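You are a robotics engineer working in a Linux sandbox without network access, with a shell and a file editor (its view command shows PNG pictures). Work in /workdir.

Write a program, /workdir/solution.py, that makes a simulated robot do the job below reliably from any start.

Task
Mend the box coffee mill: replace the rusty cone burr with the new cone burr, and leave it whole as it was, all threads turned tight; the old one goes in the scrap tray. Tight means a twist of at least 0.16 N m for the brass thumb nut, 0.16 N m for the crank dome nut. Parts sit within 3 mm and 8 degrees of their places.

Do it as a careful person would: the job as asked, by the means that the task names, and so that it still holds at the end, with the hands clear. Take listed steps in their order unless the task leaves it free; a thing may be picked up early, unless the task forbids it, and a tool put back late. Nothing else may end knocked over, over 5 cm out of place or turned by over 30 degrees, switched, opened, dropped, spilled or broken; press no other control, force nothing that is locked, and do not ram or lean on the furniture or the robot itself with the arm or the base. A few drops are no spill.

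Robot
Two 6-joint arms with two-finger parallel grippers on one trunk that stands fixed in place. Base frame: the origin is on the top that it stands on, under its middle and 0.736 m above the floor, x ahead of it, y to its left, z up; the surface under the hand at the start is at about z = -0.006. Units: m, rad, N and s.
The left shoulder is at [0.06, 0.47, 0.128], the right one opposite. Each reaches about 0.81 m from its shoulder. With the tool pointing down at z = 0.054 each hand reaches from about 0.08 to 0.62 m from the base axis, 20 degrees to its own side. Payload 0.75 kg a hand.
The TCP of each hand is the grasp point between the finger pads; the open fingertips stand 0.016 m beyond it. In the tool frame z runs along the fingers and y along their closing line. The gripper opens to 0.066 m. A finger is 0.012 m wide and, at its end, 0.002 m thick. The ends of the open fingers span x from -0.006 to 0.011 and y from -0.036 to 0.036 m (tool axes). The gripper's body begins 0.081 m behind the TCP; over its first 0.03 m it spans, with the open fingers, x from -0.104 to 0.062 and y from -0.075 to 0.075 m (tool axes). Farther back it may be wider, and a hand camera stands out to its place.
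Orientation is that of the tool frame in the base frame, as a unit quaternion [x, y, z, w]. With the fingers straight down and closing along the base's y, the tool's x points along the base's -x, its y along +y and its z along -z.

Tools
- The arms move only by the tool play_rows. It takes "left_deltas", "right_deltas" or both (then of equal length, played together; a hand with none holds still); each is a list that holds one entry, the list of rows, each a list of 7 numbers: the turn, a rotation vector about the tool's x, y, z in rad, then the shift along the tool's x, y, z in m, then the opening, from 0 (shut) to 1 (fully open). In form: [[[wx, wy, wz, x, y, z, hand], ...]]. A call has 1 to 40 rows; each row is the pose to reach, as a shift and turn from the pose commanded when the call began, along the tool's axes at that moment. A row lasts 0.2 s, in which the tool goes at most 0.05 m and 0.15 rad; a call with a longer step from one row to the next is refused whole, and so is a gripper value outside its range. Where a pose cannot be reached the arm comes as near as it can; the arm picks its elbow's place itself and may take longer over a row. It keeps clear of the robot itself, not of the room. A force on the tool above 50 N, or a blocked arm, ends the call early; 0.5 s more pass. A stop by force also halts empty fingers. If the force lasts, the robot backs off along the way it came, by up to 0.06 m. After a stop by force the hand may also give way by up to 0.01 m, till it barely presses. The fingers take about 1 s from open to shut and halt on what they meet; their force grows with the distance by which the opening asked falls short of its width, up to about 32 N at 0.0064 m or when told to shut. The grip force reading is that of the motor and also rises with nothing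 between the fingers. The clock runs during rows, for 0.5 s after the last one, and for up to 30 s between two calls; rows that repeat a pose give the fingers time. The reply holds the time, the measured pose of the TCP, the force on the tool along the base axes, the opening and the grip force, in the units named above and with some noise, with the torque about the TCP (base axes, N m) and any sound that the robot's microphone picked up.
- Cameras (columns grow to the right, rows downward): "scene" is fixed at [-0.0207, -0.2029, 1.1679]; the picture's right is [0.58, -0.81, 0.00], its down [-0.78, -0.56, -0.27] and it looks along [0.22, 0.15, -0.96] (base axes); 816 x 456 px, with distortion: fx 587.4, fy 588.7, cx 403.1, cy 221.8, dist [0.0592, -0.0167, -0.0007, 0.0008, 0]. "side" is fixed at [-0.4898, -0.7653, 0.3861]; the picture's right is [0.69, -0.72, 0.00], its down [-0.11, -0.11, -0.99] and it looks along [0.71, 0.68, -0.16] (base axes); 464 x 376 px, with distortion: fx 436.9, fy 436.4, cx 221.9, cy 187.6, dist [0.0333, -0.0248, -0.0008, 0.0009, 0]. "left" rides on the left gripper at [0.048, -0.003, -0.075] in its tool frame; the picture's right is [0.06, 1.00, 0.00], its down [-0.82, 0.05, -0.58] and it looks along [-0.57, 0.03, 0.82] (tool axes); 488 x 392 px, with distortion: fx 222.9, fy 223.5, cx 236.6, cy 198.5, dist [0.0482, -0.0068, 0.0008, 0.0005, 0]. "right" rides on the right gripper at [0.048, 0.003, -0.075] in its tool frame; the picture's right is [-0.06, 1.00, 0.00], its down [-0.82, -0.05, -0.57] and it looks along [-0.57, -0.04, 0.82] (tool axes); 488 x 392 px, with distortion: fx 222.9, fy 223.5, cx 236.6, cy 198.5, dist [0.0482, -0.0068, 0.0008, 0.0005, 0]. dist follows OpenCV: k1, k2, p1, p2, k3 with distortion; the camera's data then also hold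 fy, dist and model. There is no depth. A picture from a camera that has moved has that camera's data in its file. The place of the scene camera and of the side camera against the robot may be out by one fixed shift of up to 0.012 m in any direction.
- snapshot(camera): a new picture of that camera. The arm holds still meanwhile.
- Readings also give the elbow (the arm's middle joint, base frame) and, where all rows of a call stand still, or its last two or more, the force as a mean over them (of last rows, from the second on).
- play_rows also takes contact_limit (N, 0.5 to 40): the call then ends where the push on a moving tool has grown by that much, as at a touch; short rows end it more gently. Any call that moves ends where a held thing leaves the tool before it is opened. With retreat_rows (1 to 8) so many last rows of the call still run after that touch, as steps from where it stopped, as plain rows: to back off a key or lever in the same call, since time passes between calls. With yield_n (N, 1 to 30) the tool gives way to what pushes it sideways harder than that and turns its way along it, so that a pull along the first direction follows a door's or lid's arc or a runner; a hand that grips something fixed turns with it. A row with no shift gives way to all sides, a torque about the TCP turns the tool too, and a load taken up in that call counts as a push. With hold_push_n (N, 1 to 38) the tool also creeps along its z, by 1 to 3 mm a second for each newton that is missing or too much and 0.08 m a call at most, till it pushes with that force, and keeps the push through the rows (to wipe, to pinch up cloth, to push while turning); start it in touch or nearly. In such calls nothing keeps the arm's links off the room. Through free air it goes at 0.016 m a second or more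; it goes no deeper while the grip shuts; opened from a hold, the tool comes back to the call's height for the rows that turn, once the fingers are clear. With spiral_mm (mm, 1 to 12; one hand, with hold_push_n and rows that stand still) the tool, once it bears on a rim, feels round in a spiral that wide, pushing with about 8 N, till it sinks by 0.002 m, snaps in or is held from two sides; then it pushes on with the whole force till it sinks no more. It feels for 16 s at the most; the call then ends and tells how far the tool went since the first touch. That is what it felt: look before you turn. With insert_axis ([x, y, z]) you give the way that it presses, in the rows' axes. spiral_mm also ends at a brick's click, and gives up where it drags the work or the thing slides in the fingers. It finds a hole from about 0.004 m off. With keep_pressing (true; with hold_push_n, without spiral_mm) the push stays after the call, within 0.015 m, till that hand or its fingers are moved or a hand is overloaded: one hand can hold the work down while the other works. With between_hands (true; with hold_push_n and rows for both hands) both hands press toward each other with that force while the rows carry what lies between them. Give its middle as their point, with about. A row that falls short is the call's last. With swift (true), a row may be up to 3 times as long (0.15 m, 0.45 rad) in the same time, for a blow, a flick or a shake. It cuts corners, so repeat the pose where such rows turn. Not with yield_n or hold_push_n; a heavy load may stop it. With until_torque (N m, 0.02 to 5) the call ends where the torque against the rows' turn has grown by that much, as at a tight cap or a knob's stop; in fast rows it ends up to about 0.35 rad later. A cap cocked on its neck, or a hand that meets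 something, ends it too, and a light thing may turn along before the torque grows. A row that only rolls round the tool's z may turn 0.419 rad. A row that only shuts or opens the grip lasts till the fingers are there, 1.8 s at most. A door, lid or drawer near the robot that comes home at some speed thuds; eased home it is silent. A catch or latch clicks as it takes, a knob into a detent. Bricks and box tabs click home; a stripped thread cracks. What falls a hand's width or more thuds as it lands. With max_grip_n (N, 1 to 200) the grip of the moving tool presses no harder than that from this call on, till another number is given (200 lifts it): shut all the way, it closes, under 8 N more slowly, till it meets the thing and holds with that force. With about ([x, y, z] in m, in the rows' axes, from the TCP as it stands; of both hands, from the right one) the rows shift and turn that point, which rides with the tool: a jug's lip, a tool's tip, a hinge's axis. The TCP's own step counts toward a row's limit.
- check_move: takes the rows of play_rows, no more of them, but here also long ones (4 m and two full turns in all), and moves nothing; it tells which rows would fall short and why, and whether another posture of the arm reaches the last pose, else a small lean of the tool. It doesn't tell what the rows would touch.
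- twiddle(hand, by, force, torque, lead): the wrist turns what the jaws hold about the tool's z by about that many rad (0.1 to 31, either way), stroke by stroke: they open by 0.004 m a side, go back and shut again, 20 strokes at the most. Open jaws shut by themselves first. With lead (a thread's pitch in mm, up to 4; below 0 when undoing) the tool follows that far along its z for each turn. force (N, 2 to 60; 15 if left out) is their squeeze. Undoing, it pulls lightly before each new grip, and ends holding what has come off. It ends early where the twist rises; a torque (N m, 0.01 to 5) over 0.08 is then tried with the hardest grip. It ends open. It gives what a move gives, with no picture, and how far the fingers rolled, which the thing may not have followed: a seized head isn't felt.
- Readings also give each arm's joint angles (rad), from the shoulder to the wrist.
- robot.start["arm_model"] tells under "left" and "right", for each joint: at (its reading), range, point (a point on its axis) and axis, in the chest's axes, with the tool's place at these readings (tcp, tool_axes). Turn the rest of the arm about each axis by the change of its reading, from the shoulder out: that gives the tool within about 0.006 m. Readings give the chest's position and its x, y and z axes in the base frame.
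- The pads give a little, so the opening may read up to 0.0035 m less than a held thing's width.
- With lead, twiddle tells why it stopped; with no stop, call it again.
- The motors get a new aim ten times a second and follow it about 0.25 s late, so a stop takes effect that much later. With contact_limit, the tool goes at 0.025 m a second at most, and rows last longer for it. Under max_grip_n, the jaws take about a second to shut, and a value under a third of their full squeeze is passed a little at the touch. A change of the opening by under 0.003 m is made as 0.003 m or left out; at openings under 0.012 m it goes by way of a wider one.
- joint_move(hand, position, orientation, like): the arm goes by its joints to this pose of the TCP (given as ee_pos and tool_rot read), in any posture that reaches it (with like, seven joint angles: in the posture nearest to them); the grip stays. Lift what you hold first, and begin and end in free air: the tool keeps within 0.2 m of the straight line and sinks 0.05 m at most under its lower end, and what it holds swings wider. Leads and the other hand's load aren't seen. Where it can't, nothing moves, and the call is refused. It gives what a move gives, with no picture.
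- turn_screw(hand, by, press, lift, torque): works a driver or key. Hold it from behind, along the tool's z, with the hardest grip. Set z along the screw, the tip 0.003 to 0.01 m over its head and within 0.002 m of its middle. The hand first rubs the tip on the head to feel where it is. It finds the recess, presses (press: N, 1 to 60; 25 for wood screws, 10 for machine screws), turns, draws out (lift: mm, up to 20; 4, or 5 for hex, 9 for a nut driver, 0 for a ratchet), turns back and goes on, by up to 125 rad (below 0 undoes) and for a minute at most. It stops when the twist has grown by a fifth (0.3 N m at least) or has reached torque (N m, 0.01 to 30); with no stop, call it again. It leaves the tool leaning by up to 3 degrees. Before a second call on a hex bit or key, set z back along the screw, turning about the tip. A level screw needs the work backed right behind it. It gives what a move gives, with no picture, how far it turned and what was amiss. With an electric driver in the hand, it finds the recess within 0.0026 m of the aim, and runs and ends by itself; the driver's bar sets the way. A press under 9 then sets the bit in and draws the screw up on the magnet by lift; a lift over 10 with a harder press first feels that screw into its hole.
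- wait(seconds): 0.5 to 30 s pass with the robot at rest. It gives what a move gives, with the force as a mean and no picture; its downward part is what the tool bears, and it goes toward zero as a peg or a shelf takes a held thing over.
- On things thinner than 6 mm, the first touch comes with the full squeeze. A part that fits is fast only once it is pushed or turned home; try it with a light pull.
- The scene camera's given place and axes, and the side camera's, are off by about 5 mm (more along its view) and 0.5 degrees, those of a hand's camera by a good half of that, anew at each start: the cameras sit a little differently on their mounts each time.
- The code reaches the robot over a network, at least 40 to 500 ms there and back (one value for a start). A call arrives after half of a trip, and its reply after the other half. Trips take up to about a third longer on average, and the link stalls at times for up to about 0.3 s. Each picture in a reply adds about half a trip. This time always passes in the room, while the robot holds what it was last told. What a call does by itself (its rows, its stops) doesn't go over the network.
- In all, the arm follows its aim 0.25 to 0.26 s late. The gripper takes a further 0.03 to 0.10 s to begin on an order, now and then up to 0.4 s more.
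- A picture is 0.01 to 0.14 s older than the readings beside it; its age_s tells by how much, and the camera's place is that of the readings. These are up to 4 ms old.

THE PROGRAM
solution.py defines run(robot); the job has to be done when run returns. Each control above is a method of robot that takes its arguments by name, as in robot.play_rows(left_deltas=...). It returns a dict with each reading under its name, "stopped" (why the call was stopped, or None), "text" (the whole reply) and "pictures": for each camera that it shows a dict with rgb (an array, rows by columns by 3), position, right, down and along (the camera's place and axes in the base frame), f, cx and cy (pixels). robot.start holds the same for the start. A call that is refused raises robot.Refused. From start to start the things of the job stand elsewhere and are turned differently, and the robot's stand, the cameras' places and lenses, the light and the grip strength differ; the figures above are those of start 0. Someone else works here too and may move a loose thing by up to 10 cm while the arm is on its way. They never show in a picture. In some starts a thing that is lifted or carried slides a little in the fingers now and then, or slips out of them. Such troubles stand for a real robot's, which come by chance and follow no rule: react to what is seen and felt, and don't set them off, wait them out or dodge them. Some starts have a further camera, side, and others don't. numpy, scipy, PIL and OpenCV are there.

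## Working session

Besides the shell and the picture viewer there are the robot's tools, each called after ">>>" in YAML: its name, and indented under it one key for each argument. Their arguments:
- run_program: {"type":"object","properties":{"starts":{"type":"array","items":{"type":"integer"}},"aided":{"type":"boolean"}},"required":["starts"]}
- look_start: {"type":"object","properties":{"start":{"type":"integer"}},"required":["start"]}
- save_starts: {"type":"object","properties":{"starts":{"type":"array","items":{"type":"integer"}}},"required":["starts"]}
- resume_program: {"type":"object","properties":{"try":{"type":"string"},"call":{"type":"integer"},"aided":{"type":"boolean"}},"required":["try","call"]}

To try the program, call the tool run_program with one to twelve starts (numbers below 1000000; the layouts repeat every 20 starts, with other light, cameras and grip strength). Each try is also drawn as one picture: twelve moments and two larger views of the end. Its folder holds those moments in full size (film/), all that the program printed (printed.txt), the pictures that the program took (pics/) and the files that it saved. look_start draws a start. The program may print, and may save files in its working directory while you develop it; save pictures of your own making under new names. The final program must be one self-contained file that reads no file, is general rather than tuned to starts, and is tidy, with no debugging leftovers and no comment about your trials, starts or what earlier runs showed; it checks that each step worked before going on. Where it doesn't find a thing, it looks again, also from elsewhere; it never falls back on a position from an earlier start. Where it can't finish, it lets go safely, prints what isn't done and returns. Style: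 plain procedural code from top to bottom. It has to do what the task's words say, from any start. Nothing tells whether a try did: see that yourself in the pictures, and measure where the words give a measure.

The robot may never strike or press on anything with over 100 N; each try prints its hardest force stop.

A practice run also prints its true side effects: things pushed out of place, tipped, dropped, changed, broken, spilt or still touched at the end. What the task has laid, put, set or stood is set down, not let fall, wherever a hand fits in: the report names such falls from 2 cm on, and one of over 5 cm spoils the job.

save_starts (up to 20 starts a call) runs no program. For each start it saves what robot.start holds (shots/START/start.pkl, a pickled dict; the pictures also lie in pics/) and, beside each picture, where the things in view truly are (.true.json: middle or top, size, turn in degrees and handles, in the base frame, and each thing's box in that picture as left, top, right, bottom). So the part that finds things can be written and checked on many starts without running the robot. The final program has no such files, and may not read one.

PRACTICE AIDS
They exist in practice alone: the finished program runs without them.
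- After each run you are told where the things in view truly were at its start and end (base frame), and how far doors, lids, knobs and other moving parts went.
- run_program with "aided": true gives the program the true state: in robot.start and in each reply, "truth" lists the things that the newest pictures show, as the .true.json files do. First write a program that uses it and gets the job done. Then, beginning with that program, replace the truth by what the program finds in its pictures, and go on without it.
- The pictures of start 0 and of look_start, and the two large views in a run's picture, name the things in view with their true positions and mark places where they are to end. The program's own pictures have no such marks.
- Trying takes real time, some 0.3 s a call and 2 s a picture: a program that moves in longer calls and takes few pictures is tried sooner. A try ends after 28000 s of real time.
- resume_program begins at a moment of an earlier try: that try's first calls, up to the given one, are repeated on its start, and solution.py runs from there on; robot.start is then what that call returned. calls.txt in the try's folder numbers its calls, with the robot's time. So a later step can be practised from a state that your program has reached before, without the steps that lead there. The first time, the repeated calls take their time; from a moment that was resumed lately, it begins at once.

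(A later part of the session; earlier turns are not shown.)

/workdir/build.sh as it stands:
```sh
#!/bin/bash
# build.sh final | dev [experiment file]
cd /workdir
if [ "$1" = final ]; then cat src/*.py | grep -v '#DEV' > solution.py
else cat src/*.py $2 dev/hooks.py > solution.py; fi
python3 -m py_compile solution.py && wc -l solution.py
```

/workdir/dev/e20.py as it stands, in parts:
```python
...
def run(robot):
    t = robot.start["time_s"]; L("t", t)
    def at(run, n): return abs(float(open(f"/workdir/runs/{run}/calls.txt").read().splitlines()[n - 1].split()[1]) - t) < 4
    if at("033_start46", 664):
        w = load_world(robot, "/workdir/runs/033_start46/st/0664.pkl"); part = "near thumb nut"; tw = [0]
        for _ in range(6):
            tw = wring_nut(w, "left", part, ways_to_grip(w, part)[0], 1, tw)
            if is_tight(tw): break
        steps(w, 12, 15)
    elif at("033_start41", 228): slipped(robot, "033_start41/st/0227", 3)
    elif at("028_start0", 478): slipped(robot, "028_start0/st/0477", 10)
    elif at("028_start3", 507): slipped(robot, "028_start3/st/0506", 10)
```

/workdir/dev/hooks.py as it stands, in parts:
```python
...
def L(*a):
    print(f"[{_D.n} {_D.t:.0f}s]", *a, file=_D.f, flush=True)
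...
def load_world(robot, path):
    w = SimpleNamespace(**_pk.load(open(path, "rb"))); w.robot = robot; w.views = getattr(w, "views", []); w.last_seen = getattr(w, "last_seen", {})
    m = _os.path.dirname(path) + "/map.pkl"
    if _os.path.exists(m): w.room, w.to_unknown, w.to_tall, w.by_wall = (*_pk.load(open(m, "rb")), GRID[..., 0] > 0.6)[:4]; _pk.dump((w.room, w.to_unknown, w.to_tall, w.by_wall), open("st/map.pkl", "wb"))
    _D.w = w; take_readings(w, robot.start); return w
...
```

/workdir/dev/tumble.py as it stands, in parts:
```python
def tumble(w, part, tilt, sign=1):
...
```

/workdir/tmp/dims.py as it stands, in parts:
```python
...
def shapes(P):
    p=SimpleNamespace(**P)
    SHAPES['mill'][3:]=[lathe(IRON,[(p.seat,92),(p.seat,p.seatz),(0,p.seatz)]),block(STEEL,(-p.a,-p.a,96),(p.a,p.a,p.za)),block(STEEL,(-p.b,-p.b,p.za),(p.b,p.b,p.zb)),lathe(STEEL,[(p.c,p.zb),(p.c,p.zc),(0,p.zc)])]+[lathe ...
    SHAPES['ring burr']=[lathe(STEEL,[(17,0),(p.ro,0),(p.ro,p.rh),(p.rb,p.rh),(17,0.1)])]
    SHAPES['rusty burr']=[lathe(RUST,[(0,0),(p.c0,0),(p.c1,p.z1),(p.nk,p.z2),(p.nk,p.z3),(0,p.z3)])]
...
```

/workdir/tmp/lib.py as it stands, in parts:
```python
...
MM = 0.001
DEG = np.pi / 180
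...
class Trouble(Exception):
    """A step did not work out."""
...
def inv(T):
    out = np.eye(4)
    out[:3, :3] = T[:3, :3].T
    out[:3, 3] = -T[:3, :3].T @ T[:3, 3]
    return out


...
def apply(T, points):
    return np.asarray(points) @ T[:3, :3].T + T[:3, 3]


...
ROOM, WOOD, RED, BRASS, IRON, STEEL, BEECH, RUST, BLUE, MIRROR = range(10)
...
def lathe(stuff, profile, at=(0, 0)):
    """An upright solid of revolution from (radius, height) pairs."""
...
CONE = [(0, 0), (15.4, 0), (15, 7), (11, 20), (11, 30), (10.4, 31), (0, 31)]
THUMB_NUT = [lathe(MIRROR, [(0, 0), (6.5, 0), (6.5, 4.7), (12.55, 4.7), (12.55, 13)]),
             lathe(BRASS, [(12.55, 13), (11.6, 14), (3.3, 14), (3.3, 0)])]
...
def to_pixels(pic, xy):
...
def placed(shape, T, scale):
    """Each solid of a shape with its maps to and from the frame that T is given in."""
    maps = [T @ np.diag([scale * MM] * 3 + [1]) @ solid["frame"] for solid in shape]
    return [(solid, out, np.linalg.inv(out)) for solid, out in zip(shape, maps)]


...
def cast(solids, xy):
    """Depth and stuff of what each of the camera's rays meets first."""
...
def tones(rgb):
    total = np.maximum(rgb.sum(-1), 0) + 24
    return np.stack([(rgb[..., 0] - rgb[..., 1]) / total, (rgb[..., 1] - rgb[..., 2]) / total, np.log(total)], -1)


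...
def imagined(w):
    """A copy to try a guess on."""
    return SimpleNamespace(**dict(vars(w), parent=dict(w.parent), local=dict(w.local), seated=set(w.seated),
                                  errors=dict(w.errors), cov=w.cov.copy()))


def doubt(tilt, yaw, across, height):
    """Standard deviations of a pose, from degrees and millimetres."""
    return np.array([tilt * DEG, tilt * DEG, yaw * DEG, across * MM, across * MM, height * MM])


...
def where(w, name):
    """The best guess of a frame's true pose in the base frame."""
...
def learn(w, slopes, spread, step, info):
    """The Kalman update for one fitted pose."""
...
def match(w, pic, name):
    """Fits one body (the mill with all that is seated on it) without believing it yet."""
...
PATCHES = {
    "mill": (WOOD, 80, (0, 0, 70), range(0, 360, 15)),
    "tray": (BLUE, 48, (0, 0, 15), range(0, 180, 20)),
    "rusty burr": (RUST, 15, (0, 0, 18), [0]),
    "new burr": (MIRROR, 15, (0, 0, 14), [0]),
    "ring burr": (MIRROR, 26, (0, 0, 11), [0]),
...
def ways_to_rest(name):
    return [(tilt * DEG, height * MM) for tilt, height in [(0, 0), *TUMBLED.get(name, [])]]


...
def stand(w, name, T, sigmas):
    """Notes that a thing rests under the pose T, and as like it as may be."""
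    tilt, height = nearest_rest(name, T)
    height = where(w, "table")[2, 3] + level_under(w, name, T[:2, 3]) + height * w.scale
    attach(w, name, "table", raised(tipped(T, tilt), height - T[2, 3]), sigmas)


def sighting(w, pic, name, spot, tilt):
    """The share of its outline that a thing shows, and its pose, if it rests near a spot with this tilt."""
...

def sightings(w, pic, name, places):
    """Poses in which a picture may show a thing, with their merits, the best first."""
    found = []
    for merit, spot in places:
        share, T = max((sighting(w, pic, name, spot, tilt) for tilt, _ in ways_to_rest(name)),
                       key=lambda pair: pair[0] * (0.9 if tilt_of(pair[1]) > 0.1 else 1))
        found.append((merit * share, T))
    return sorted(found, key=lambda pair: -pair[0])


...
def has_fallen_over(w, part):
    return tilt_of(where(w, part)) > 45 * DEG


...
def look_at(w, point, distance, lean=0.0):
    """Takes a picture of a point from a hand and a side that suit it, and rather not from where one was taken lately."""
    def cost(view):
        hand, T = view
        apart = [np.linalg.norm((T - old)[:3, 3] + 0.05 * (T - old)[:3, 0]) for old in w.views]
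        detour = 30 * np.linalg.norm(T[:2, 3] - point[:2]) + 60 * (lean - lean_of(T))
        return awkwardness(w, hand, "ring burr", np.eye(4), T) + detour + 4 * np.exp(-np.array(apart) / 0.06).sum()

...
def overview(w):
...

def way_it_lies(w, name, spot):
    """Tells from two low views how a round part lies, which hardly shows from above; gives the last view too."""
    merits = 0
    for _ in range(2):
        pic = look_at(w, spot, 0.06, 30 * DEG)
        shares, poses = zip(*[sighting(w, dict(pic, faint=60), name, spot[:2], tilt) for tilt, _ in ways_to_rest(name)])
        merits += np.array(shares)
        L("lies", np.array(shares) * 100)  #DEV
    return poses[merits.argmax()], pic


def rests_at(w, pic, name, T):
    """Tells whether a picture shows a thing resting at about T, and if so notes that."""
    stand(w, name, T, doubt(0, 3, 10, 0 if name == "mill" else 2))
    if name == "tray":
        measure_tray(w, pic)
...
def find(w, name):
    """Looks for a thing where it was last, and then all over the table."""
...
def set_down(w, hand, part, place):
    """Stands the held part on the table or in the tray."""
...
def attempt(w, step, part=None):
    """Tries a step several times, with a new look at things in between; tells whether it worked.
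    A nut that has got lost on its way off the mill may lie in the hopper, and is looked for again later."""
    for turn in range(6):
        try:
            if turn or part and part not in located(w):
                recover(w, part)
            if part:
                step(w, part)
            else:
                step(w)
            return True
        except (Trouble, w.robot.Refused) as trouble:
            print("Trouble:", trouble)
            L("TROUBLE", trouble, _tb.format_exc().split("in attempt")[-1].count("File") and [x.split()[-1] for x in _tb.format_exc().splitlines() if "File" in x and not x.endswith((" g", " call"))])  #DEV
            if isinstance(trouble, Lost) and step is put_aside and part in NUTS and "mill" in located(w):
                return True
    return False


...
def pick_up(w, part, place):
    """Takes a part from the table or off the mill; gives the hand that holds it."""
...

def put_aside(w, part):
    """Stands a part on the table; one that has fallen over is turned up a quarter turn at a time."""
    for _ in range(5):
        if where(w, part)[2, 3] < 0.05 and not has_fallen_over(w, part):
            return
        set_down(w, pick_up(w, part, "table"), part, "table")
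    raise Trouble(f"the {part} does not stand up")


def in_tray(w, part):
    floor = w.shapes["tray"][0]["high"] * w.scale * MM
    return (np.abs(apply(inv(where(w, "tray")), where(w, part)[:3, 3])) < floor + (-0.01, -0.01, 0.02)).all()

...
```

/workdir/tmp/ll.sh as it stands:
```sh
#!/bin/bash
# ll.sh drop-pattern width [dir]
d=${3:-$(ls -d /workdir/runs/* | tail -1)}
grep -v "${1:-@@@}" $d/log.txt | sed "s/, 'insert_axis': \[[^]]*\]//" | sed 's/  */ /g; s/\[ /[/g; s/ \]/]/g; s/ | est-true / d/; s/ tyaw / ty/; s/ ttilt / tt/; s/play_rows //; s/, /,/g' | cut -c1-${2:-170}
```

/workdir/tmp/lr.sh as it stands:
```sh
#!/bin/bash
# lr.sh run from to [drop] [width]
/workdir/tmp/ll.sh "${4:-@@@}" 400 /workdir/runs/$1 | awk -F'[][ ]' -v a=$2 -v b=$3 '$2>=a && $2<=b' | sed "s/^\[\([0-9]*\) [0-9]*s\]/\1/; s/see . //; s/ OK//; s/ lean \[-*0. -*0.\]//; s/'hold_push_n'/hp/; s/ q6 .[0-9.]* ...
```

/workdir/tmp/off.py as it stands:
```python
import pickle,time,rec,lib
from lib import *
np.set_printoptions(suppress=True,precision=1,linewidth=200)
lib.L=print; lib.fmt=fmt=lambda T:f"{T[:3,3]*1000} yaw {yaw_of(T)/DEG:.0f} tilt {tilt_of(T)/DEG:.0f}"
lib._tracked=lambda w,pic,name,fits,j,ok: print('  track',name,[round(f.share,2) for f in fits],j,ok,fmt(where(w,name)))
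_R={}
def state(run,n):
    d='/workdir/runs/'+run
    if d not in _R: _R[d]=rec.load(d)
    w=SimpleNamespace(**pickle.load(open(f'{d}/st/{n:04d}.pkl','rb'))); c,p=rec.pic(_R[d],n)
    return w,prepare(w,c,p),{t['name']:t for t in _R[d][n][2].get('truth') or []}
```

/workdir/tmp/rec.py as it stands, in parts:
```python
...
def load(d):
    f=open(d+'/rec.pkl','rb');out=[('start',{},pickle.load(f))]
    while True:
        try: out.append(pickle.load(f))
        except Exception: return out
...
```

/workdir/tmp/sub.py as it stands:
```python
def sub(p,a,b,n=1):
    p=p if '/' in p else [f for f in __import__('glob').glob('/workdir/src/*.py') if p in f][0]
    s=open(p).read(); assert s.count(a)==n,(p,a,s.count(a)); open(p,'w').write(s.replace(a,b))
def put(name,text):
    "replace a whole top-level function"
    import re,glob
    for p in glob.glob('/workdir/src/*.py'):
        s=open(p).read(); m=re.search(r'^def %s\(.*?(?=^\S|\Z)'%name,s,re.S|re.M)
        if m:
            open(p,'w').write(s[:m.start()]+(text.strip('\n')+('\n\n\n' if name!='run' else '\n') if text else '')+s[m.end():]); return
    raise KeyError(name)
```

View /workdir/tmp/a.png

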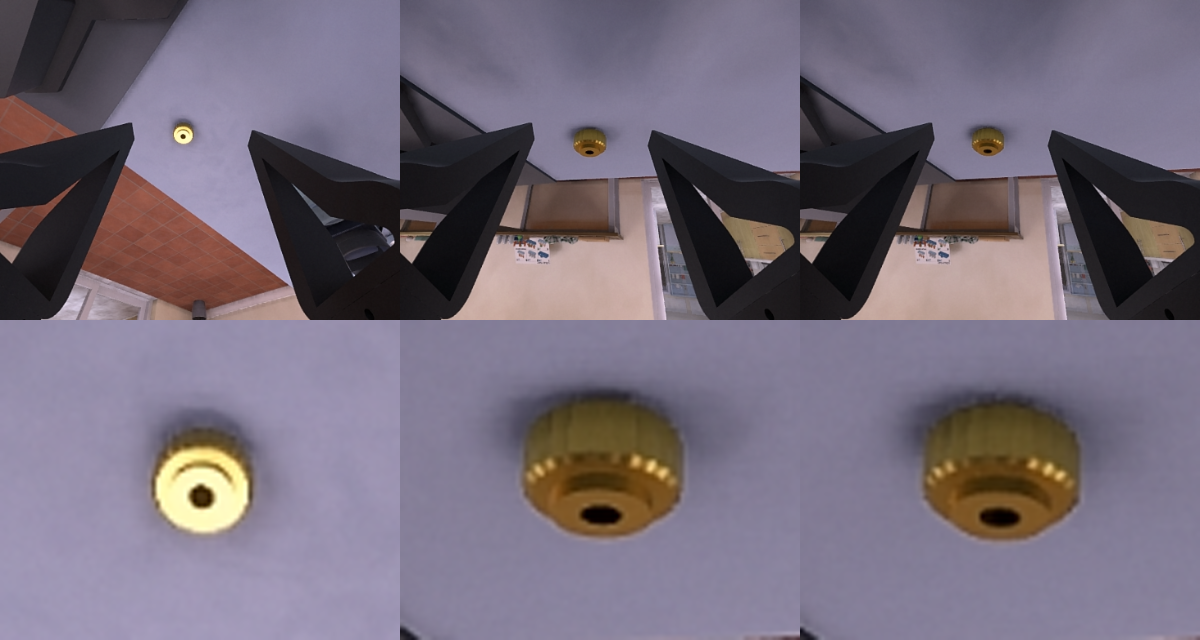

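```bash
cd /workdir/tmp && export OMP_NUM_THREADS=1; cat > d2.py <<'E'
from off import *
S=[(run[:3],n,part,lab,w,dict(pic,faint=4),p+(0.002,-0.001)) for run,n,part,d,lab,w,pic,p in pickle.load(open('tumbled.pkl','rb')) if 'thumb' in part and lab!=90]
for n in (38,40,42):
    w,pic,t=state('039_start41',n); S.append(('039',n,'near thumb nut',180,w,pic,np.array([-0.0605,0.282])))
def setm(r,h,c):
    M=[lathe(MIRROR,[(3.3,0),(r,0),(r,h-c),(12.55-c,h-c),(12.55,h),(12.55,13)] if c else [(3.3,0),(r,0),(r,h),(12.55,h),(12.55,13)]),THUMB_NUT[1]]
    for s in S: s[4].shapes[s[2]]=M
for r,h,c in [(6.5,4.7,0),(7.2,4.7,0),(7.6,4.7,0),(8,4.7,0),(8.4,4.7,0),(8,4.2,0),(8,5.2,0),(8,4.7,0.9),(8,5.2,0.9)]:
    setm(r,h,c); out=[];tot=0
    for run,n,part,lab,w,pic,p in S:
        a,b=[sighting(w,dict(pic,faint=60),part,p,t)[0] for t in (0,np.pi)]; out.append(b/a if lab else a/b); tot+=b*(lab>0)
    print(r,h,c,f"{tot:.2f}",*[f"{x:.2f}" for x in out])
print([s[3] for s in S])
E
python3 d2.py
```

```text
6.5 4.7 0 2.86 0.77 0.98 0.74 1.21 0.68 1.62 1.54 1.32 2.06 1.76 1.83 0.92 0.83 0.94 1.07 2.41 0.63 0.60
7.2 4.7 0 2.97 0.79 0.97 0.75 1.28 0.69 1.61 1.52 1.34 1.99 1.77 1.92 0.94 0.87 0.98 1.08 2.46 0.69 0.66
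7.6 4.7 0 3.05 0.80 0.98 0.77 1.29 0.70 1.66 1.56 1.39 2.02 1.80 1.96 0.96 0.90 1.04 1.16 2.51 0.72 0.70
8 4.7 0 3.08 0.81 0.99 0.77 1.28 0.71 1.70 1.60 1.39 2.09 1.81 2.02 0.98 0.94 1.06 1.21 2.51 0.72 0.72
8.4 4.7 0 3.02 0.79 1.01 0.76 1.17 0.71 1.75 1.61 1.39 2.15 2.17 1.96 0.97 0.94 1.04 1.19 2.48 0.71 0.73
8 4.2 0 3.16 0.82 1.00 0.78 1.26 0.74 1.56 1.46 1.36 1.80 1.57 1.91 0.98 0.97 1.11 1.22 2.48 0.78 0.77
8 5.2 0 2.99 0.80 1.04 0.76 1.22 0.68 1.84 1.68 1.46 2.12 2.02 2.01 0.96 0.91 1.02 1.18 2.55 0.68 0.69
8 4.7 0.9 3.14 0.80 1.00 0.76 1.33 0.72 1.65 1.52 1.38 2.04 1.71 1.94 1.02 0.94 1.09 1.23 2.60 0.78 0.77
8 5.2 0.9 2.98 0.79 1.05 0.75 1.29 0.68 1.76 1.68 1.49 2.04 1.76 1.94 0.97 0.90 1.02 1.23 2.62 0.71 0.72
[180, 180, 180, 180, 180, 0, 0, 0, 0, 0, 180, 180, 180, 180, 180, 180, 180, 180]
```

```bash
cd /workdir/tmp && export OMP_NUM_THREADS=1; cat > d3.py <<'E'
from off import *
import os
if not os.path.exists('hyp.pkl'):
    S=[(run[:3],n,part,lab,w,dict(pic,faint=4),p+(0.002,-0.001)) for run,n,part,d,lab,w,pic,p in pickle.load(open('tumbled.pkl','rb')) if part!='crank' and not(part=='new burr' and lab==180)]
    for n in (38,40,42):
        w,pic,t=state('039_start41',n); S.append(('039',n,'near thumb nut',180,w,pic,np.array([-0.0605,0.282])))
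    H=[]
    for run,n,part,lab,w,pic,p in S:
        if 'thumb' in part: w.shapes[part]=[lathe(MIRROR,[(3.3,0),(8,0),(8,4.4),(12.55,4.4),(12.55,13)]),THUMB_NUT[1]]
        H.append((run,n,part,lab,w,pic,[sighting(w,pic,part,p,t) for t,_ in ways_to_rest(part)]))
    pickle.dump(H,open('hyp.pkl','wb'))
H=pickle.load(open('hyp.pkl','rb'))
def faces(w,pic,name,T,xy):
    T=inv(where(w,pic['camera']))@T
    depth,stuff=cast(placed(w.shapes[name],T,w.scale),xy)
    P=apply(inv(T),np.c_[xy,np.ones(len(xy))]*depth[:,None])/(MM*w.scale); rz=np.c_[np.hypot(P[:,0],P[:,1]),P[:,2]]
    seg=[(a,b) for s in w.shapes[name] for a,b in zip(s['profile'],s['profile'][1:])]
    d=[np.linalg.norm(rz-a,axis=1)+np.linalg.norm(rz-b,axis=1)-np.linalg.norm(a-b) for a,b in seg]
    return (np.argmin(d,0)+1)*(stuff!=ROOM)
for run,n,part,lab,w,pic,F in H:
    k=int(np.argmin([abs(t/DEG-lab) for t,_ in ways_to_rest(part)]))
    c=apply(inv(where(w,pic['camera']))@F[0][1],np.array(PATCHES[part][2])*MM*0.6); half=1.5*PATCHES[part][1]*MM/c[2]
    g=np.arange(-half,half,1/pic['f']); xy=(np.stack(np.meshgrid(g,g),-1)+c[:2]/c[2]); 
    B=[]
    for s,T in F:
        gw=imagined(w); stand(gw,part,T,doubt(0,1,.5,0)); learn(gw,*match(gw,pic,part).update)
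        L_=faces(gw,pic,part,where(gw,part),xy.reshape(-1,2))
        t=(tones(cv2.remap(pic['soft'],to_pixels(pic,xy).astype(np.float32),None,cv2.INTER_LINEAR))*(3,3,1)).reshape(-1,3)
        B.append(sum(t[L_==i].var(0).sum()*(L_==i).sum() for i in np.unique(L_))/len(t)/t.var(0).sum())
    A=[s for s,_ in F]
    r=lambda X:f"{X[k]/max(x for i,x in enumerate(X) if i!=k):.2f}"
    print(run,n,part[:6],lab,r(A),r([1/b for b in B]),f"{B[k]:.2f}",end=' | ' if n%2 else '\n')
E
python3 d3.py
```

```text
036 31 near t 180 0.85 0.82 0.18 | 036 33 near t 180 0.87 1.01 0.31 | 036 36 near t 180 0.84 0.80 0.15
036 39 near t 180 0.99 1.20 0.28 | 036 41 near t 180 0.76 1.29 0.10 | 036 64 far th 90 1.86 2.39 0.15
036 66 far th 90 1.28 1.30 0.34
036 69 far th 90 1.74 1.74 0.27 | 036 72 far th 90 1.78 1.27 0.35
036 75 far th 90 1.52 1.21 0.14 | 036 83 dome n 0 0.78 0.74 0.93 | 036 85 dome n 0 0.95 1.06 0.83 | 036 88 dome n 0 1.07 0.79 0.80
036 91 dome n 0 1.04 0.78 0.91 | 036 93 dome n 0 1.21 0.92 0.81 | 036 123 ring b 180 1.38 1.15 0.51 | 036 125 ring b 180 1.51 1.23 0.40 | 036 127 ring b 180 1.23 1.42 0.43 | 036 129 ring b 180 0.94 0.96 0.42 | 036 131 ring b 180 1.32 1.23 0.43 | 036 153 new bu 100 1.29 1.06 0.90 | 036 155 new bu 100 1.47 0.77 0.95 | 036 158 new bu 100 1.07 1.04 0.90
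036 162 new bu 100 1.38 0.80 0.62
036 165 new bu 100 2.15 0.97 0.94 | 037 2 far th 0 1.30 1.28 0.30
037 4 far th 0 1.30 1.23 0.28
037 7 far th 0 1.22 1.18 0.36 | 037 10 far th 0 1.29 1.24 0.33
037 12 far th 0 1.15 1.25 0.36
037 46 far th 180 1.55 1.66 0.23
037 48 far th 180 1.02 1.53 0.18
037 51 far th 180 1.00 1.62 0.19 | 037 53 far th 180 1.06 1.42 0.18 | 037 56 far th 180 1.10 1.39 0.18
037 78 near t 90 1.96 1.51 0.27
037 80 near t 90 1.98 1.37 0.26
037 82 near t 90 1.78 1.46 0.29
037 84 near t 90 2.22 1.23 0.30
037 86 near t 90 2.12 1.49 0.30
037 88 dome n 0 1.04 0.91 0.88
037 90 dome n 0 1.19 1.01 0.77
037 92 dome n 0 1.29 1.02 0.70
037 95 dome n 0 1.14 0.84 0.90 | 037 98 dome n 0 1.04 0.99 0.87
037 128 dome n 180 0.93 0.89 0.71
037 130 dome n 180 0.98 0.81 0.61
037 133 dome n 180 1.01 0.94 0.95 | 037 135 dome n 180 0.78 0.96 0.95 | 037 138 dome n 180 0.99 1.04 0.50
037 141 ring b 0 1.14 1.33 0.20 | 037 144 ring b 0 1.18 1.23 0.27
037 147 ring b 0 1.17 1.36 0.16 | 037 150 ring b 0 1.23 1.13 0.43
037 153 ring b 0 1.19 1.26 0.22 | 037 173 ring b 0 1.16 1.29 0.17 | 037 175 ring b 0 1.16 1.23 0.32 | 037 178 ring b 0 1.16 1.31 0.22
037 180 ring b 0 1.19 1.14 0.39
037 183 ring b 0 1.27 1.12 0.54 | 037 186 new bu 0 1.49 1.52 0.41
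037 188 new bu 0 1.58 1.84 0.39
037 191 new bu 0 1.48 1.44 0.31 | 037 194 new bu 0 1.33 1.70 0.54
037 197 new bu 0 1.69 1.56 0.44 | 039 38 near t 180 1.18 2.18 0.26
039 40 near t 180 0.91 1.46 0.16
039 42 near t 180 0.91 1.50 0.15
```

```bash
cd /workdir/tmp && cat > ed.py <<'E'
from sub import *
sub('20_','[(0, 0), (6.5, 0), (6.5, 4.7), (12.55, 4.7)','[(3.3, 0), (8, 0), (8, 4.7), (12.55, 4.7)')
sub('60_','''def sightings(''','''def blotchiness(w, pic, name, T, spot):
    """How much the tones round a spot vary within each face of a round part at T, and within its background."""
    to_camera = inv(where(w, pic["camera"]))
    middle = apply(to_camera, spot)
    steps = np.linspace(-1.5, 1.5, 80) * PATCHES[name][1] * MM
    xy = (middle[:2] + np.stack(np.meshgrid(steps, steps), -1)) / middle[2]
    tone = tones(cv2.remap(pic["soft"], to_pixels(pic, xy).astype(np.float32), None, cv2.INTER_LINEAR)) * (3, 3, 1)
    xy, tone = xy.reshape(-1, 2), tone.reshape(-1, 3)
    depth, stuff = cast(placed(w.shapes[name], to_camera @ T, w.scale), xy)
    x, y, z = apply(inv(to_camera @ T), np.c_[xy, np.ones(len(xy))] * depth[:, None]).T / (MM * w.scale)
    hits = np.c_[np.hypot(x, y), z]
    detours = [np.linalg.norm(hits - a, axis=1) + np.linalg.norm(hits - b, axis=1) - np.linalg.norm(a - b)
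               for solid in w.shapes[name] for a, b in zip(solid["profile"], solid["profile"][1:])]
    faces = (np.argmin(detours, axis=0) + 1) * (stuff != ROOM)
    return 1e-6 + sum(tone[faces == face].var(0).sum() * np.mean(faces == face) for face in np.unique(faces))


def sightings(''')
put('way_it_lies','''
def way_it_lies(w, name, spot):
    """Tells from two low views how a round part lies, which hardly shows from above; gives the last view too.
    The dome nut's faces mirror the table, so there only the stronger edges tell."""
    merits = 1
    for _ in range(2):
        pic = look_at(w, spot, 0.06, 30 * DEG)
        judged = dict(pic, faint=60) if name == "dome nut" else pic
        shares, poses = zip(*[sighting(w, judged, name, spot[:2], tilt) for tilt, _ in ways_to_rest(name)])
        merits *= np.array(shares) + 0.01
        if name != "dome nut":
            merits /= [blotchiness(w, pic, name, T, spot) for T in poses]
        L("lies", merits / merits.max() * 100)  #DEV
    return poses[merits.argmax()], pic
''')
sub('80_','detour + 4 * np.exp','detour + 8 * np.exp')
put('put_aside','''
def put_aside(w, part):
    """Stands a part on the table; one that has fallen over is turned up a quarter turn at a time."""
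    for _ in range(5):
        fallen = has_fallen_over(w, part)
        if where(w, part)[2, 3] < 0.05 and not fallen:
            return
        set_down(w, pick_up(w, part, "table"), part, "table")
        if fallen:
            find(w, part)
    raise Trouble(f"the {part} does not stand up")
''')
E
python3 ed.py; cd ..; python3 - <<'E'
s=open('dev/e20.py').read()
s=s.replace('''    if at("033_start46", 664):''','''    if at("033_start40", 387):
        w = load_world(robot, "/workdir/runs/033_start40/st/0387.pkl")
        for part, tilt in TESTS:
            try: tumble(w, part, tilt, -1)
            except Trouble as t: L("TROUBLE", t)
            L("TUMBLED", part); w.tried = []
            attempt(w, recover, part); L("RESULT", part, attempt(w, put_aside, part))
        overview(w)
    elif at("033_start46", 664):''')
open('dev/e20.py','w').write(open('dev/tumble.py').read()+'TESTS = [("near thumb nut", 92), ("dome nut", 140), ("ring burr", 140), ("new burr", 92), ("crank", 90)]\n'+s)
E
./build.sh dev dev/e20.py
```

```text
1985 solution.py
```

>>> resume_program:
  try: "033_start41"
  call: 228
  aided: true

```text
start 41: the program ran to its end; ended at 1489 s after 266 calls; force stops 2, the hardest at 58 N; side effects: cm box is still touched; picture: runs/041_start41/film.png
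truly, at the start (base frame, m): new cone burr middle [0.175, -0.179, 0.014], turned -164.0 degrees; ring burr middle [0.236, -0.037, 0.11], turned -95.0 degrees; bean hopper middle [0.236, -0.037, 0.129], turned -50.0 degrees; mill crank middle [0.188, -0.033, 0.192], turned 175.0 degrees; brass thumb nut middle [0.186, 0.023, 0.135], turned 175.0 degrees; brass thumb nut middle [0.286, -0.098, 0.134], turned -168.0 degrees; crank dome nut middle [0.236, -0.037, 0.194], turned -95.0 degrees; rusty cone burr middle [0.236, -0.037, 0.114], turned -95.0 degrees; scrap top [0.343, 0.215, 0.001], turned -115.0 degrees; box coffee mill middle [0.236, -0.037, 0.096], turned -95.0 degrees; box mill drawer middle [0.221, -0.036, 0.028], slid to 0.0 (shut 0.0, open 0.079); burr card middle [0.2, -0.315, -0.001], turned -95.0 degrees; coffee mill leaflet middle [0.462, -0.353, 0.136], turned -99.0 degrees; scrap tray middle [0.343, 0.215, 0.011], turned -115.0 degrees
truly, at the end (base frame, m): new cone burr middle [0.175, -0.179, 0.014], turned -164.0 degrees; ring burr middle [0.236, -0.036, 0.11], turned -95.0 degrees; bean hopper middle [0.237, -0.037, 0.129], turned -50.0 degrees; mill crank middle [0.378, 0.393, 0.018], turned 146.0 degrees; brass thumb nut middle [0.118, -0.136, 0.01], turned 119.0 degrees; brass thumb nut middle [0.286, -0.098, 0.133], turned -168.0 degrees; crank dome nut middle [0.047, -0.168, 0.007], turned -109.0 degrees; rusty cone burr middle [0.236, -0.037, 0.114], turned -95.0 degrees; scrap top [0.343, 0.215, 0.001], turned -115.0 degrees; box mill drawer middle [0.22, -0.036, 0.027], slid to 0.0 (shut 0.0, open 0.079); box coffee mill middle [0.236, -0.037, 0.096], turned -95.0 degrees; burr card middle [0.2, -0.315, -0.001], turned -95.0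 degrees; water flask middle [0.01, 0.124, 0.04], turned -104.0 degrees; coffee mill leaflet middle [0.462, -0.353, 0.136], turned -99.0 degrees; scrap tray middle [0.343, 0.215, 0.011], turned -115.0 degrees
truly, parts that move: box mill drawer slides from 0 (shut) to 79 (open) mm: 0 at the start, 0 to 0 on the way, 0 at the end
Trouble: the left hand does not get to its place
Trouble: the right hand does not get to its place
Trouble: stopped in row 23 (left hand): the force on the tool passed its limit at 50 N (the readings are from after the stop); the commanded pose is now the measured one
Trouble: stopped in row 2 (right hand): the force on the tool passed its limit at 58 N (the readings are from after the stop); the commanded pose is now the measured one
Trouble: the near thumb nut is not where it was expected
Trouble: the right hand does not get to its place
```

>>> resume_program:
  try: "033_start40"
  call: 387
  aided: true

```text
start 40: the program ran to its end; ended at 2280 s after 590 calls; force stops 20, the hardest at 50 N; side effects: cm ring is still touched; picture: runs/042_start40/film.png
truly, at the start (base frame, m): new cone burr middle [0.144, -0.113, 0.011], turned 177.0 degrees; ring burr middle [0.165, 0.066, 0.107], turned -86.0 degrees; bean hopper middle [0.165, 0.066, 0.127], turned -41.0 degrees; mill crank middle [0.117, 0.063, 0.19], turned -176.0 degrees; brass thumb nut middle [0.105, 0.118, 0.132], turned 177.0 degrees; brass thumb nut middle [0.225, 0.014, 0.132], turned 116.0 degrees; crank dome nut middle [0.165, 0.066, 0.192], turned -86.0 degrees; rusty cone burr middle [0.165, 0.066, 0.112], turned -86.0 degrees; scrap top [0.229, 0.372, -0.002], turned -74.0 degrees; scrap tray middle [0.229, 0.372, 0.008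], turned -74.0 degrees; coffee mill leaflet middle [0.426, -0.227, 0.127], turned -87.0 degrees; box coffee mill middle [0.165, 0.066, 0.094], turned -86.0 degrees; box mill drawer middle [0.15, 0.065, 0.025], slid to 0.0 (shut 0.0, open 0.079); burr card middle [0.174, -0.214, -0.004], turned -86.0 degrees
truly, at the end (base frame, m): new cone burr middle [0.144, -0.113, 0.011], turned 177.0 degrees; ring burr middle [0.357, 0.053, 0.017], turned -168.0 degrees; bean hopper middle [0.068, 0.245, 0.029], turned 180.0 degrees; mill crank middle [0.382, 0.493, 0.015], turned -60.0 degrees; brass thumb nut middle [-0.016, -0.252, 0.002], turned 18.0 degrees; brass thumb nut middle [0.017, -0.168, 0.002], turned -176.0 degrees; crank dome nut middle [0.346, 0.135, 0.004], turned -143.0 degrees; rusty cone burr middle [0.227, 0.371, 0.015], turned -1.0 degrees; scrap top [0.229, 0.372, -0.002], turned -74.0 degrees; box coffee mill middle [0.168, 0.058, 0.094], turned -86.0 degrees; box mill drawer middle [0.153, 0.057, 0.025], slid to 0.0 (shut 0.0, open 0.079); coffee mill leaflet middle [0.436, -0.234, 0.127], turned -89.0 degrees; burr card middle [0.174, -0.214, -0.004], turned -86.0 degrees; scrap tray middle [0.229, 0.372, 0.008], turned -74.0 degrees
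truly, parts that move: box mill drawer slides from 0 (shut) to 79 (open) mm: 0 at the start, 0 to 0 on the way, 0 at the end
d its limit at 50 N (the readings are from after the stop); the commanded pose is now the measured one
Trouble: stopped in row 5 (right hand): the force on the tool passed its limit at 50 N (the readings are from after the stop); the commanded pose is now the measured one
Trouble: stopped in row 5 (right hand): the force on the tool passed its limit at 50 N (the readings are from after the stop); the commanded pose is now the measured one
Trouble: stopped in row 3 (right hand): the force on the tool passed its limit at 50 N (the readings are from after the stop); the commanded pose is now the measured one
Trouble: stopped in row 5 (right hand): the force on the tool passed its limit at 50 N (the readings are from after the stop); the commanded pose is now the measured one
Trouble: stopped in row 5 (right hand): the force on the tool passed its limit at 50 N (the readings are from after the stop); the commanded pose is now the measured one
Trouble: stopped in row 5 (right hand): the force on the tool passed its limit at 50 N (the readings are from after the stop); the commanded pose is now the measured one
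Trouble: stopped in row 4 (right hand): the force on the tool passed its limit at 50 N (the readings are from after the stop); the commanded pose is now the measured one
Trouble: stopped in row 4 (right hand): the force on the tool passed its limit at 50 N (the readings are from after the stop); the commanded pose is now the measured one
Trouble: stopped in row 4 (right hand): the force on the tool passed its limit at 50 N (the readings are from after the stop); the commanded pose is now the measured one
Trouble: stopped in row 4 (right hand): the force on the tool passed its limit at 50 N (the readings are from after the stop); the commanded pose is now the measured one
Trouble: stopped in row 4 (right hand): the force on the tool passed its limit at 50 N (the readings are from after the stop); the commanded pose is now the measured one
Trouble: stopped in row 4 (right hand): the force on the tool passed its limit at 50 N (the readings are from after the stop); the commanded pose is now the measured one
Trouble: stopped in row 5 (right hand): the force on the tool passed its limit at 50 N (the readings are from after the stop); the commanded pose is now the measured one
CRASH <run_path>.Trouble: stopped in row 4 (right hand): the force on the tool passed its limit at 50 N (the readings are from after the stop); the commanded pose is now the measured one
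```

```bash
cd /workdir; for r in 041_start41 042_start40; do tmp/lr.sh $r 0 1000 "@@" 130 | grep -E "TROUBLE|TUMBLED|RESULT|plan|lies|let_go|real| NO " | sed 's/(array.*//' ; done
```

```text
8 near thumb nut NO 0.36 chi 1.3 rel 69.3d [-20.1 16.1 -18.5] tilt 90.0 
8 near thumb nut NO 0.18 chi 0.9 [163.6 -52.7 103.7] yaw -91.2 lean [-57.3 1.2] 
12 near thumb nut NO 0.00 chi 0.0 [329.4 426.4 7.3] yaw 84.0 lean [57. -6.] 
12 near thumb nut NO 0.00 chi 0.0 [342. 426. -5.6] yaw 0.0 
15 near thumb nut NO 0.30 chi 0.7 [267.4 49.5 7.3] yaw 40.2 lean [37. -43.8] 
20 near thumb nut NO 0.32 chi 2.1 [394. -126.5 7.3] yaw -61.3 lean [-50.3 -27.5] 
28 lies [66.1 50.4 100.]
30 lies [43.1 27.7 100.]
33 plan near thumb nut table left cost 156.4 other 259.0 heading 165 lean 140 
51 >> let_go left near thumb nut table
58 lies [85.5 100. 86.2]
60 lies [61.4 100. 73.8]
60 near thumb nut NO 0.03 chi 2.6 [130.4 214.9 7.] yaw -104.9 lean [-55.4 14.7] d[18.3 81.8 -3.] ty-155.0 tt90
68 lies [22.5 100. 41.7]
70 lies [9.5 100. 26.8]
72 plan near thumb nut table right cost 84.3 other 120.7 heading 112 lean 50 
89 >> let_go right near thumb nut table
96 lies [62.9 50.3 100.]
100 lies [19.9 12.1 100.]
103 plan near thumb nut table right cost 117.5 other 143.4 heading 150 lean 140 
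121 >> let_go right near thumb nut table
130 lies [21.9 100. 36.5]
132 lies [8.8 100. 10.2]
134 plan near thumb nut table left cost 129.2 other 137.0 heading -152 lean 70 
152 TROUBLE the left hand does not get to its place ['attempt','put_aside','pick_up','reach_for','close_in']
161 lies [34.3 100. 38.1]
163 lies [9.9 100. 14.6]
165 plan near thumb nut table right cost 139.1 other 152.4 heading -151 lean 70 
178 TROUBLE the right hand does not get to its place ['attempt','put_aside','pick_up','reach_for','close_in']
188 lies [29.8 100. 59.6]
191 lies [12.2 100. 15.1]
193 plan near thumb nut table left cost 154.4 other 157.9 heading 29 lean 70 
207 TROUBLE stopped in row 23: the force on the tool passed its limit at 50 N (the readings are from after the stop); the commande
215 lies [41.7 100. 36.5]
217 lies [12.1 100. 11.3]
219 plan near thumb nut table right cost 156.0 other 159.0 heading 30 lean 70 
222 TROUBLE stopped in row 2: the force on the tool passed its limit at 58 N (the readings are from after the stop); the commanded
231 lies [41.3 100. 82.6]
234 lies [15.7 100. 20.9]
236 plan near thumb nut table left cost 159.2 other 168.4 heading -151 lean 70 
240 near thumb nut NO 0.00 chi 0.0 [112.4 -137.4 7.8] yaw 118.7 lean [50.2 27.5] d[0.8 2.2 -2.2] ty119.0 tt90
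240 TROUBLE the near thumb nut is not where it was expected ['attempt','put_aside','pick_up','reach_for','look']
249 lies [31.8 100. 33.]
251 lies [8.9 100. 11.5]
253 plan near thumb nut table right cost 168.7 other 185.7 heading -150 lean 70 
266 TROUBLE the right hand does not get to its place ['attempt','put_aside','pick_up','reach_for','close_in']
266 real 833.6779911518097 cpu 100.055227043
2 plan near thumb nut table left cost 18.5 other 99.0 heading 90 lean 38 
16 TROUBLE stopped in row 4: the arm was blocked (hand on something outside); the commanded pose is now the measured one
16 TUMBLED near thumb nut
17 TROUBLE the left arm cannot get there ['attempt','recover','clear_hands','set_down','travel','play','send']
18 TROUBLE the left arm cannot get there ['attempt','recover','clear_hands','set_down','travel','play','send']
24 >> let_go left near thumb nut table
35 lies [100. 67.2 88.7]
39 lies [100. 44. 86.7]
49 lies [100. 60.8 81.3]
53 lies [58.6 30.3 100.]
56 plan near thumb nut table left cost 112.2 other 161.1 heading -30 lean 140 
72 >> let_go left near thumb nut table
79 lies [24.7 100. 30.]
81 lies [6.8 100. 8.7]
83 plan near thumb nut table left cost 102.9 other 107.0 heading 89 lean 70 
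94 TROUBLE the left arm cannot get there ['attempt','put_aside','set_down','travel','play','send']
101 >> let_go left near thumb nut table
112 lies [24.7 100. 40.4]
114 lies [6.4 100. 17.]
116 plan near thumb nut table left cost 31.3 other inf heading -136 lean 50 
135 >> let_go left near thumb nut table
142 lies [73.6 66.6 100.]
145 lies [39.1 32.8 100.]
147 plan near thumb nut table left cost 140.6 other 169.3 heading -45 lean 140 
163 >> let_go left near thumb nut table
170 lies [28.6 100. 46.4]
172 lies [9.3 100. 17.7]
174 plan near thumb nut table right cost 104.1 other 115.0 heading 74 lean 50 
190 >> let_go right near thumb nut table
198 lies [100. 63.6 93.9]
201 lies [100. 35.4 100.]
201 RESULT near thumb nut True
204 plan dome nut table left cost 9.3 other 39.5 heading -90 lean 38 
228 TUMBLED dome nut
236 lies [77.3 100. 83.8]
239 lies [66.7 100. 79.5]
241 plan dome nut table left cost 98.4 other inf heading -170 lean 70 
258 >> let_go left dome nut table
267 lies [100. 64.6 90.1]
269 lies [65. 55.8 100.]
271 plan dome nut table left cost 100.2 other 196.8 heading -105 lean 130 
289 >> let_go left dome nut table
296 lies [74.9 100. 72.1]
299 lies [30.5 100. 47.9]
301 plan dome nut table left cost 65.7 other inf heading 103 lean 50 
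318 >> let_go left dome nut table
325 lies [100. 72.6 76.1]
327 lies [100. 51.5 60.7]
327 RESULT dome nut True
329 plan ring burr table left cost 84.6 other inf heading 105 lean 38 
354 TUMBLED ring burr
362 lies [68.4 9.5 100.]
364 lies [46. 0.7 100.]
366 plan ring burr table left cost 116.1 other inf heading -75 lean 140 
383 >> let_go left ring burr table
390 lies [34.3 100. 31.2]
393 lies [15. 100. 12.3]
396 plan ring burr table left cost 81.8 other 138.8 heading -17 lean 50 
411 >> let_go left ring burr table
419 lies [72.2 9.9 100.]
422 lies [48.5 0.9 100.]
424 plan ring burr table left cost 145.5 other inf heading -135 lean 140 
441 >> let_go left ring burr table
450 lies [25.5 100. 23.8]
452 lies [5. 100. 5.]
454 plan ring burr table left cost 37.5 other 78.6 heading -77 lean 50 
474 >> let_go left ring burr table
481 lies [73.4 8.8 100.]
484 lies [52.1 0.8 100.]
486 plan ring burr table left cost 128.6 other inf heading 15 lean 130 
502 >> let_go left ring burr table
510 lies [38. 100. 42.8]
513 lies [18.3 100. 14.1]
513 TROUBLE the ring burr does not stand up ['attempt','put_aside']
521 lies [30.3 100. 20.6]
524 lies [7. 100. 4.9]
526 plan ring burr table left cost 99.9 other 139.8 heading 166 lean 50 
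543 >> let_go left ring burr table
551 lies [71.3 9.3 100.]
554 lies [47.3 0.9 100.]
556 plan ring burr table right cost 128.5 other 157.5 heading 60 lean 140 
571 TROUBLE stopped in row 4: the force on the tool passed its limit at 50 N (the readings are from after the stop); the commanded
572 TROUBLE stopped in row 4: the force on the tool passed its limit at 50 N (the readings are from after the stop); the commanded
573 TROUBLE stopped in row 4: the force on the tool passed its limit at 50 N (the readings are from after the stop); the commanded
574 TROUBLE stopped in row 3: the force on the tool passed its limit at 50 N (the readings are from after the stop); the commanded
575 TROUBLE stopped in row 5: the force on the tool passed its limit at 50 N (the readings are from after the stop); the commanded
575 RESULT ring burr False
576 TROUBLE stopped in row 4: the force on the tool passed its limit at 50 N (the readings are from after the stop); the commanded
576 TUMBLED new burr
577 TROUBLE stopped in row 5: the force on the tool passed its limit at 50 N (the readings are from after the stop); the commanded
578 TROUBLE stopped in row 3: the force on the tool passed its limit at 50 N (the readings are from after the stop); the commanded
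579 TROUBLE stopped in row 5: the force on the tool passed its limit at 50 N (the readings are from after the stop); the commanded
580 TROUBLE stopped in row 5: the force on the tool passed its limit at 50 N (the readings are from after the stop); the commanded
581 TROUBLE stopped in row 5: the force on the tool passed its limit at 50 N (the readings are from after the stop); the commanded
582 TROUBLE stopped in row 4: the force on the tool passed its limit at 50 N (the readings are from after the stop); the commanded
582 RESULT new burr True
583 TROUBLE stopped in row 5: the force on the tool passed its limit at 50 N (the readings are from after the stop); the commanded
583 TUMBLED crank
584 TROUBLE stopped in row 4: the force on the tool passed its limit at 50 N (the readings are from after the stop); the commanded
585 TROUBLE stopped in row 4: the force on the tool passed its limit at 50 N (the readings are from after the stop); the commanded
586 TROUBLE stopped in row 4: the force on the tool passed its limit at 50 N (the readings are from after the stop); the commanded
587 TROUBLE stopped in row 4: the force on the tool passed its limit at 50 N (the readings are from after the stop); the commanded
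588 TROUBLE stopped in row 4: the force on the tool passed its limit at 50 N (the readings are from after the stop); the commanded
589 TROUBLE stopped in row 5: the force on the tool passed its limit at 50 N (the readings are from after the stop); the commanded
589 RESULT crank True
590 real 1311.8133790493011 cpu 182.886764537
```

```bash
cd /workdir; tmp/lr.sh 042_start40 556 573 "" 200 | sed 's/(array.*//'; echo; tmp/lr.sh 042_start40 396 415 " \. " 170 | sed 's/(array.*//'; echo;  tmp/lr.sh 041_start41 134 152 "" 150 | sed 's/(array.*//'
```

```text
556 plan ring burr table right cost 128.5 other 157.5 heading 60 lean 140 
557 . r 38 [-24.3 -36.8 -56.9 -140.5 596.4 225.2] p [408.4 145.2 69.7] F [12.2,21.5,-1.0] Tz -0.01 w 0.066 
558 ring burr 0.66 chi 1.9 [434.8 197.9 18.] yaw 0.0 FLIP d[-0.2 0.9 0.4] ty-173.0 tt180
559 . r 2 [-0.4 -4.2 0.1 17.5 4.1 60.4] p [418.7 172.3 35.] F [1.8,2.9,2.5] Tz -0.04 w 0.066 
560 ring burr 0.59 chi 0.6 [434.4 198.2 18.1] yaw 0.0 FLIP d[-0.6 1.2 0.4] ty-173.0 tt180
561 . r 1 [0. -5.4 -0.2 0.7 -2.8 16.7] p [425.3 182.5 26.1] F [-0.2,2.1,2.4] Tz -0.02 w 0.066 
562 . r 3 [-0.4 -3.5 0.4 1.6 0.6 14.2] p [428. 191.1 12.3] F [1.8,5.4,4.6] Tz -0.22 w 0.066 
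563 . r 1 [0.5 -0.4 -0.5 -6.2 -2.1 -1.2] p [431.1 190.7 15.4] F [-10.8,-18.2,2.1] Tz 0.0 w 0.066 
564 . r 1 [-0.7 0.6 0.4 4.1 1.4 2.1] p [430.2 191.6 12.3] F [-10.5,-18.1,4.4] Tz -0.09 w 0.066 
565 ring burr 0.51 chi 1.3 [433.8 197.7 18.3] yaw 0.0 FLIP d[-1.2 0.7 0.6] ty-173.0 tt180
566 . r 1 [0.1 -2.3 -0.4 -23.3 2.4 -14.5] p [430.4 190.8 16.6] F [12.3,21.7,-5.3] Tz -0.02 w 0.066 
567 . r 1 [0. 2.9 -0.1 29.5 -0.3 13.9] p [429. 189.7 12.] F [-10.1,-16.3,4.4] Tz -0.06 w 0.066 
567 >> take_hold right ring burr
568 . r 1 [-0. -1.3 0. -14. -0.2 -7.2] p [429. 190.2 12.8] F [-2.1,-1.5,-0.4] Tz -0.02 w 0.066 
569 . r 2 [0. 0. 0. 0. 0. 0.] p [429.2 190.5 14.1] F [0.9,0.1,-0.6] Tz -0.01 w 0.0545 
570 ring burr 0.54 chi 1.3 [434. 199.7 18.5] yaw -0.1 lean [0.3 -0.] FLIP d[-1. 2.6 0.9] ty-173.0 tt180
570 >> set_down right ring burr table
571 . r 40 [-19.2 54. -125.4 237. 99.3 -506.] p [424.9 182.3 15.3] F [-10.9,-18.2,-1.3] Tz 0.0 w 0.0545 !{ row 4: the force on the tool passed its limit at 50 N (the readings are from after the stop);
571 TROUBLE stopped in row 4: the force on the tool passed its limit at 50 N (the readings are from after the stop); the commanded pose is now the measured one ['attempt','put_aside','set_down','trave
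571 >> recover ring burr
571 >> clear_hands
571 >> set_down right ring burr table
572 . r 40 [-16.6 50.1 -124.3 253. 98.1 -494.3] p [421. 176.6 16.6] F [-10.8,-19.4,0.2] Tz -0.03 w 0.0545 !{ row 4: the force on the tool passed its limit at 50 N (the readings are from after the stop
572 TROUBLE stopped in row 4: the force on the tool passed its limit at 50 N (the readings are from after the stop); the commanded pose is now the measured one ['attempt','recover','clear_hands','set_
572 >> recover ring burr
572 >> clear_hands
572 >> set_down right ring burr table
573 . r 40 [-9.8 49.1 -125. 294.9 96.4 -456.7] p [417.3 170.6 17.5] F [-11.3,-19.8,-0.3] Tz 0.04 w 0.0542 !{ row 4: the force on the tool passed its limit at 50 N (the readings are from after the stop
573 TROUBLE stopped in row 4: the force on the tool passed its limit at 50 N (the readings are from after the stop); the commanded pose is now the measured one ['attempt','recover','clear_hands','set_
573 >> recover ring burr
573 >> clear_hands
573 >> set_down right ring burr table

396 plan ring burr table left cost 81.8 other 138.8 heading -17 lean 50 
398 ring burr 0.63 chi 0.9 [286.3 233.4 23.8] yaw 73.8 lean [55. -16.] d[-1.5 -1.8 1.8] ty-105.0 tt90
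400 ring burr 0.62 chi 0.5 [286.4 233.2 23.7] yaw 74.1 lean [55.1 -15.7] d[-1.4 -2. 1.7] ty-105.0 tt90
403 ring burr 0.53 chi 0.8 [286.5 233.1 23.7] yaw 74.6 lean [55.2 -15.2] d[-1.3 -2. 1.7] ty-105.0 tt90
403 >> take_hold left ring burr
405 ring burr 0.61 chi 1.6 [285.8 231.6 22.4] yaw 74.8 lean [55.3 -15.] d[-1. -2.5 1.5] ty-106.0 tt90
405 >> set_down left ring burr table
407 ring burr 0.59 chi 1.0 [415.2 292.6 85.8] yaw 29.3 lean [2.5 -9.9] d[-1.3 -2.4 2.2] ty-166.0 tt170
411 >> let_go left ring burr table
414 ring burr 0.67 chi 2.1 [418.5 289.3 -2.7] yaw 29.8 d[-1.5 -2.7 3.] ty-166.0 tt180
414 >> find ring burr
414 >> confirm ring burr

134 plan near thumb nut table left cost 129.2 other 137.0 heading -152 lean 70 
135 . l 40 [29.9 -6.4 148.6 120.3 -556.5 250.7] p [119.4 -133.7 103.4] F [0.4,-1.3,3.7] Tz -0.06 w 0.0336 
136 near thumb nut 0.50 chi 1.3 [112.5 -137.1 7.8] yaw 118.2 lean [50.5 27.1] d[1. 2.4 -2.2] ty119.0 tt90
137 . l 2 [1.6 -0. -0.6 14.7 0.7 34.6] p [118.5 -136.2 66.4] F [0.0,-0.8,2.9] Tz -0.07 w 0.0336 
138 near thumb nut 0.26 chi 0.2 [112.7 -137.1 7.8] yaw 118.1 lean [50.5 27.] d[1.2 2.4 -2.2] ty119.0 tt90
139 . l 1 [-1.7 -0.1 0.4 3.6 2.3 3.9] p [119.4 -136.9 50.1] F [3.4,-18.6,2.4] Tz -0.05 w 0.0336 
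140 . l 4 [1.3 0.2 -0.9 13.8 -2.8 29.4] p [119.9 -139. 50.3] F [-1.9,5.6,19.1] Tz 0.29 w 0.0336 
141 . l 2 [-3.5 -0.8 2.2 -19.5 8.9 -43.5] p [122.2 -142.9 69.6] F [-3.6,16.4,-0.7] Tz 0.06 w 0.0336 
142 . l 7 [3.1 0.4 -2.1 17.4 -11. 39.6] p [121.1 -141. 51.] F [-3.1,11.2,16.3] Tz 0.22 w 0.0336 
143 . l 1 [-2.3 -0.2 1.4 -16.7 5.5 -36.9] p [121.7 -138. 57.] F [-1.6,6.9,-2.7] Tz 0.08 w 0.0336 
144 . l 5 [2.4 0.5 -1. 14.6 -6.7 36.2] p [122.9 -141.2 50.7] F [-3.4,17.6,15.8] Tz 0.75 w 0.0336 
145 . l 1 [-2.2 -0.4 3.1 -16.7 1.1 -34.4] p [121.3 -136.9 50.5] F [5.2,-21.5,-0.3] Tz -0.04 w 0.0336 
146 . l 4 [2. 0.4 -3.4 13.7 -3.8 33.4] p [122.8 -141. 50.6] F [0.6,1.7,15.1] Tz 0.18 w 0.0336 
147 . l 1 [-1.8 -0.9 2.6 -15.5 3.1 -30.1] p [121. -138.5 50.6] F [1.8,-7.6,-0.7] Tz -0.02 w 0.0336 
148 . l 4 [2.2 0.8 -2.4 14.7 -5.9 30.6] p [122. -140.5 50.4] F [-2.2,13.3,13.9] Tz 0.29 w 0.0336 
149 . l 1 [-2.1 -0.7 2. -15.5 3.5 -31.5] p [117.1 -139. 50.9] F [2.8,-9.0,-1.6] Tz 0.04 w 0.0336 
150 . l 4 [2.2 0.9 -1.7 21. -4.7 32.] p [116.6 -140.5 50.7] F [-4.6,14.6,17.5] Tz 0.41 w 0.0336 
151 . l 1 [-3.3 -0.7 1.4 -15.8 8.5 -43.8] p [123.5 -140.2 63.] F [-1.7,9.6,-2.3] Tz 0.08 w 0.0336 
152 . l 6 [2.8 0.6 -1.1 12.9 -10.7 40.4] p [122.7 -139.9 50.5] F [2.0,-4.5,19.0] Tz 0.31 w 0.0336 
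152 TROUBLE the left hand does not get to its place ['attempt','put_aside','pick_up','reach_for','close_in']
152 >> recover near thumb nut
152 >> clear_hands
```

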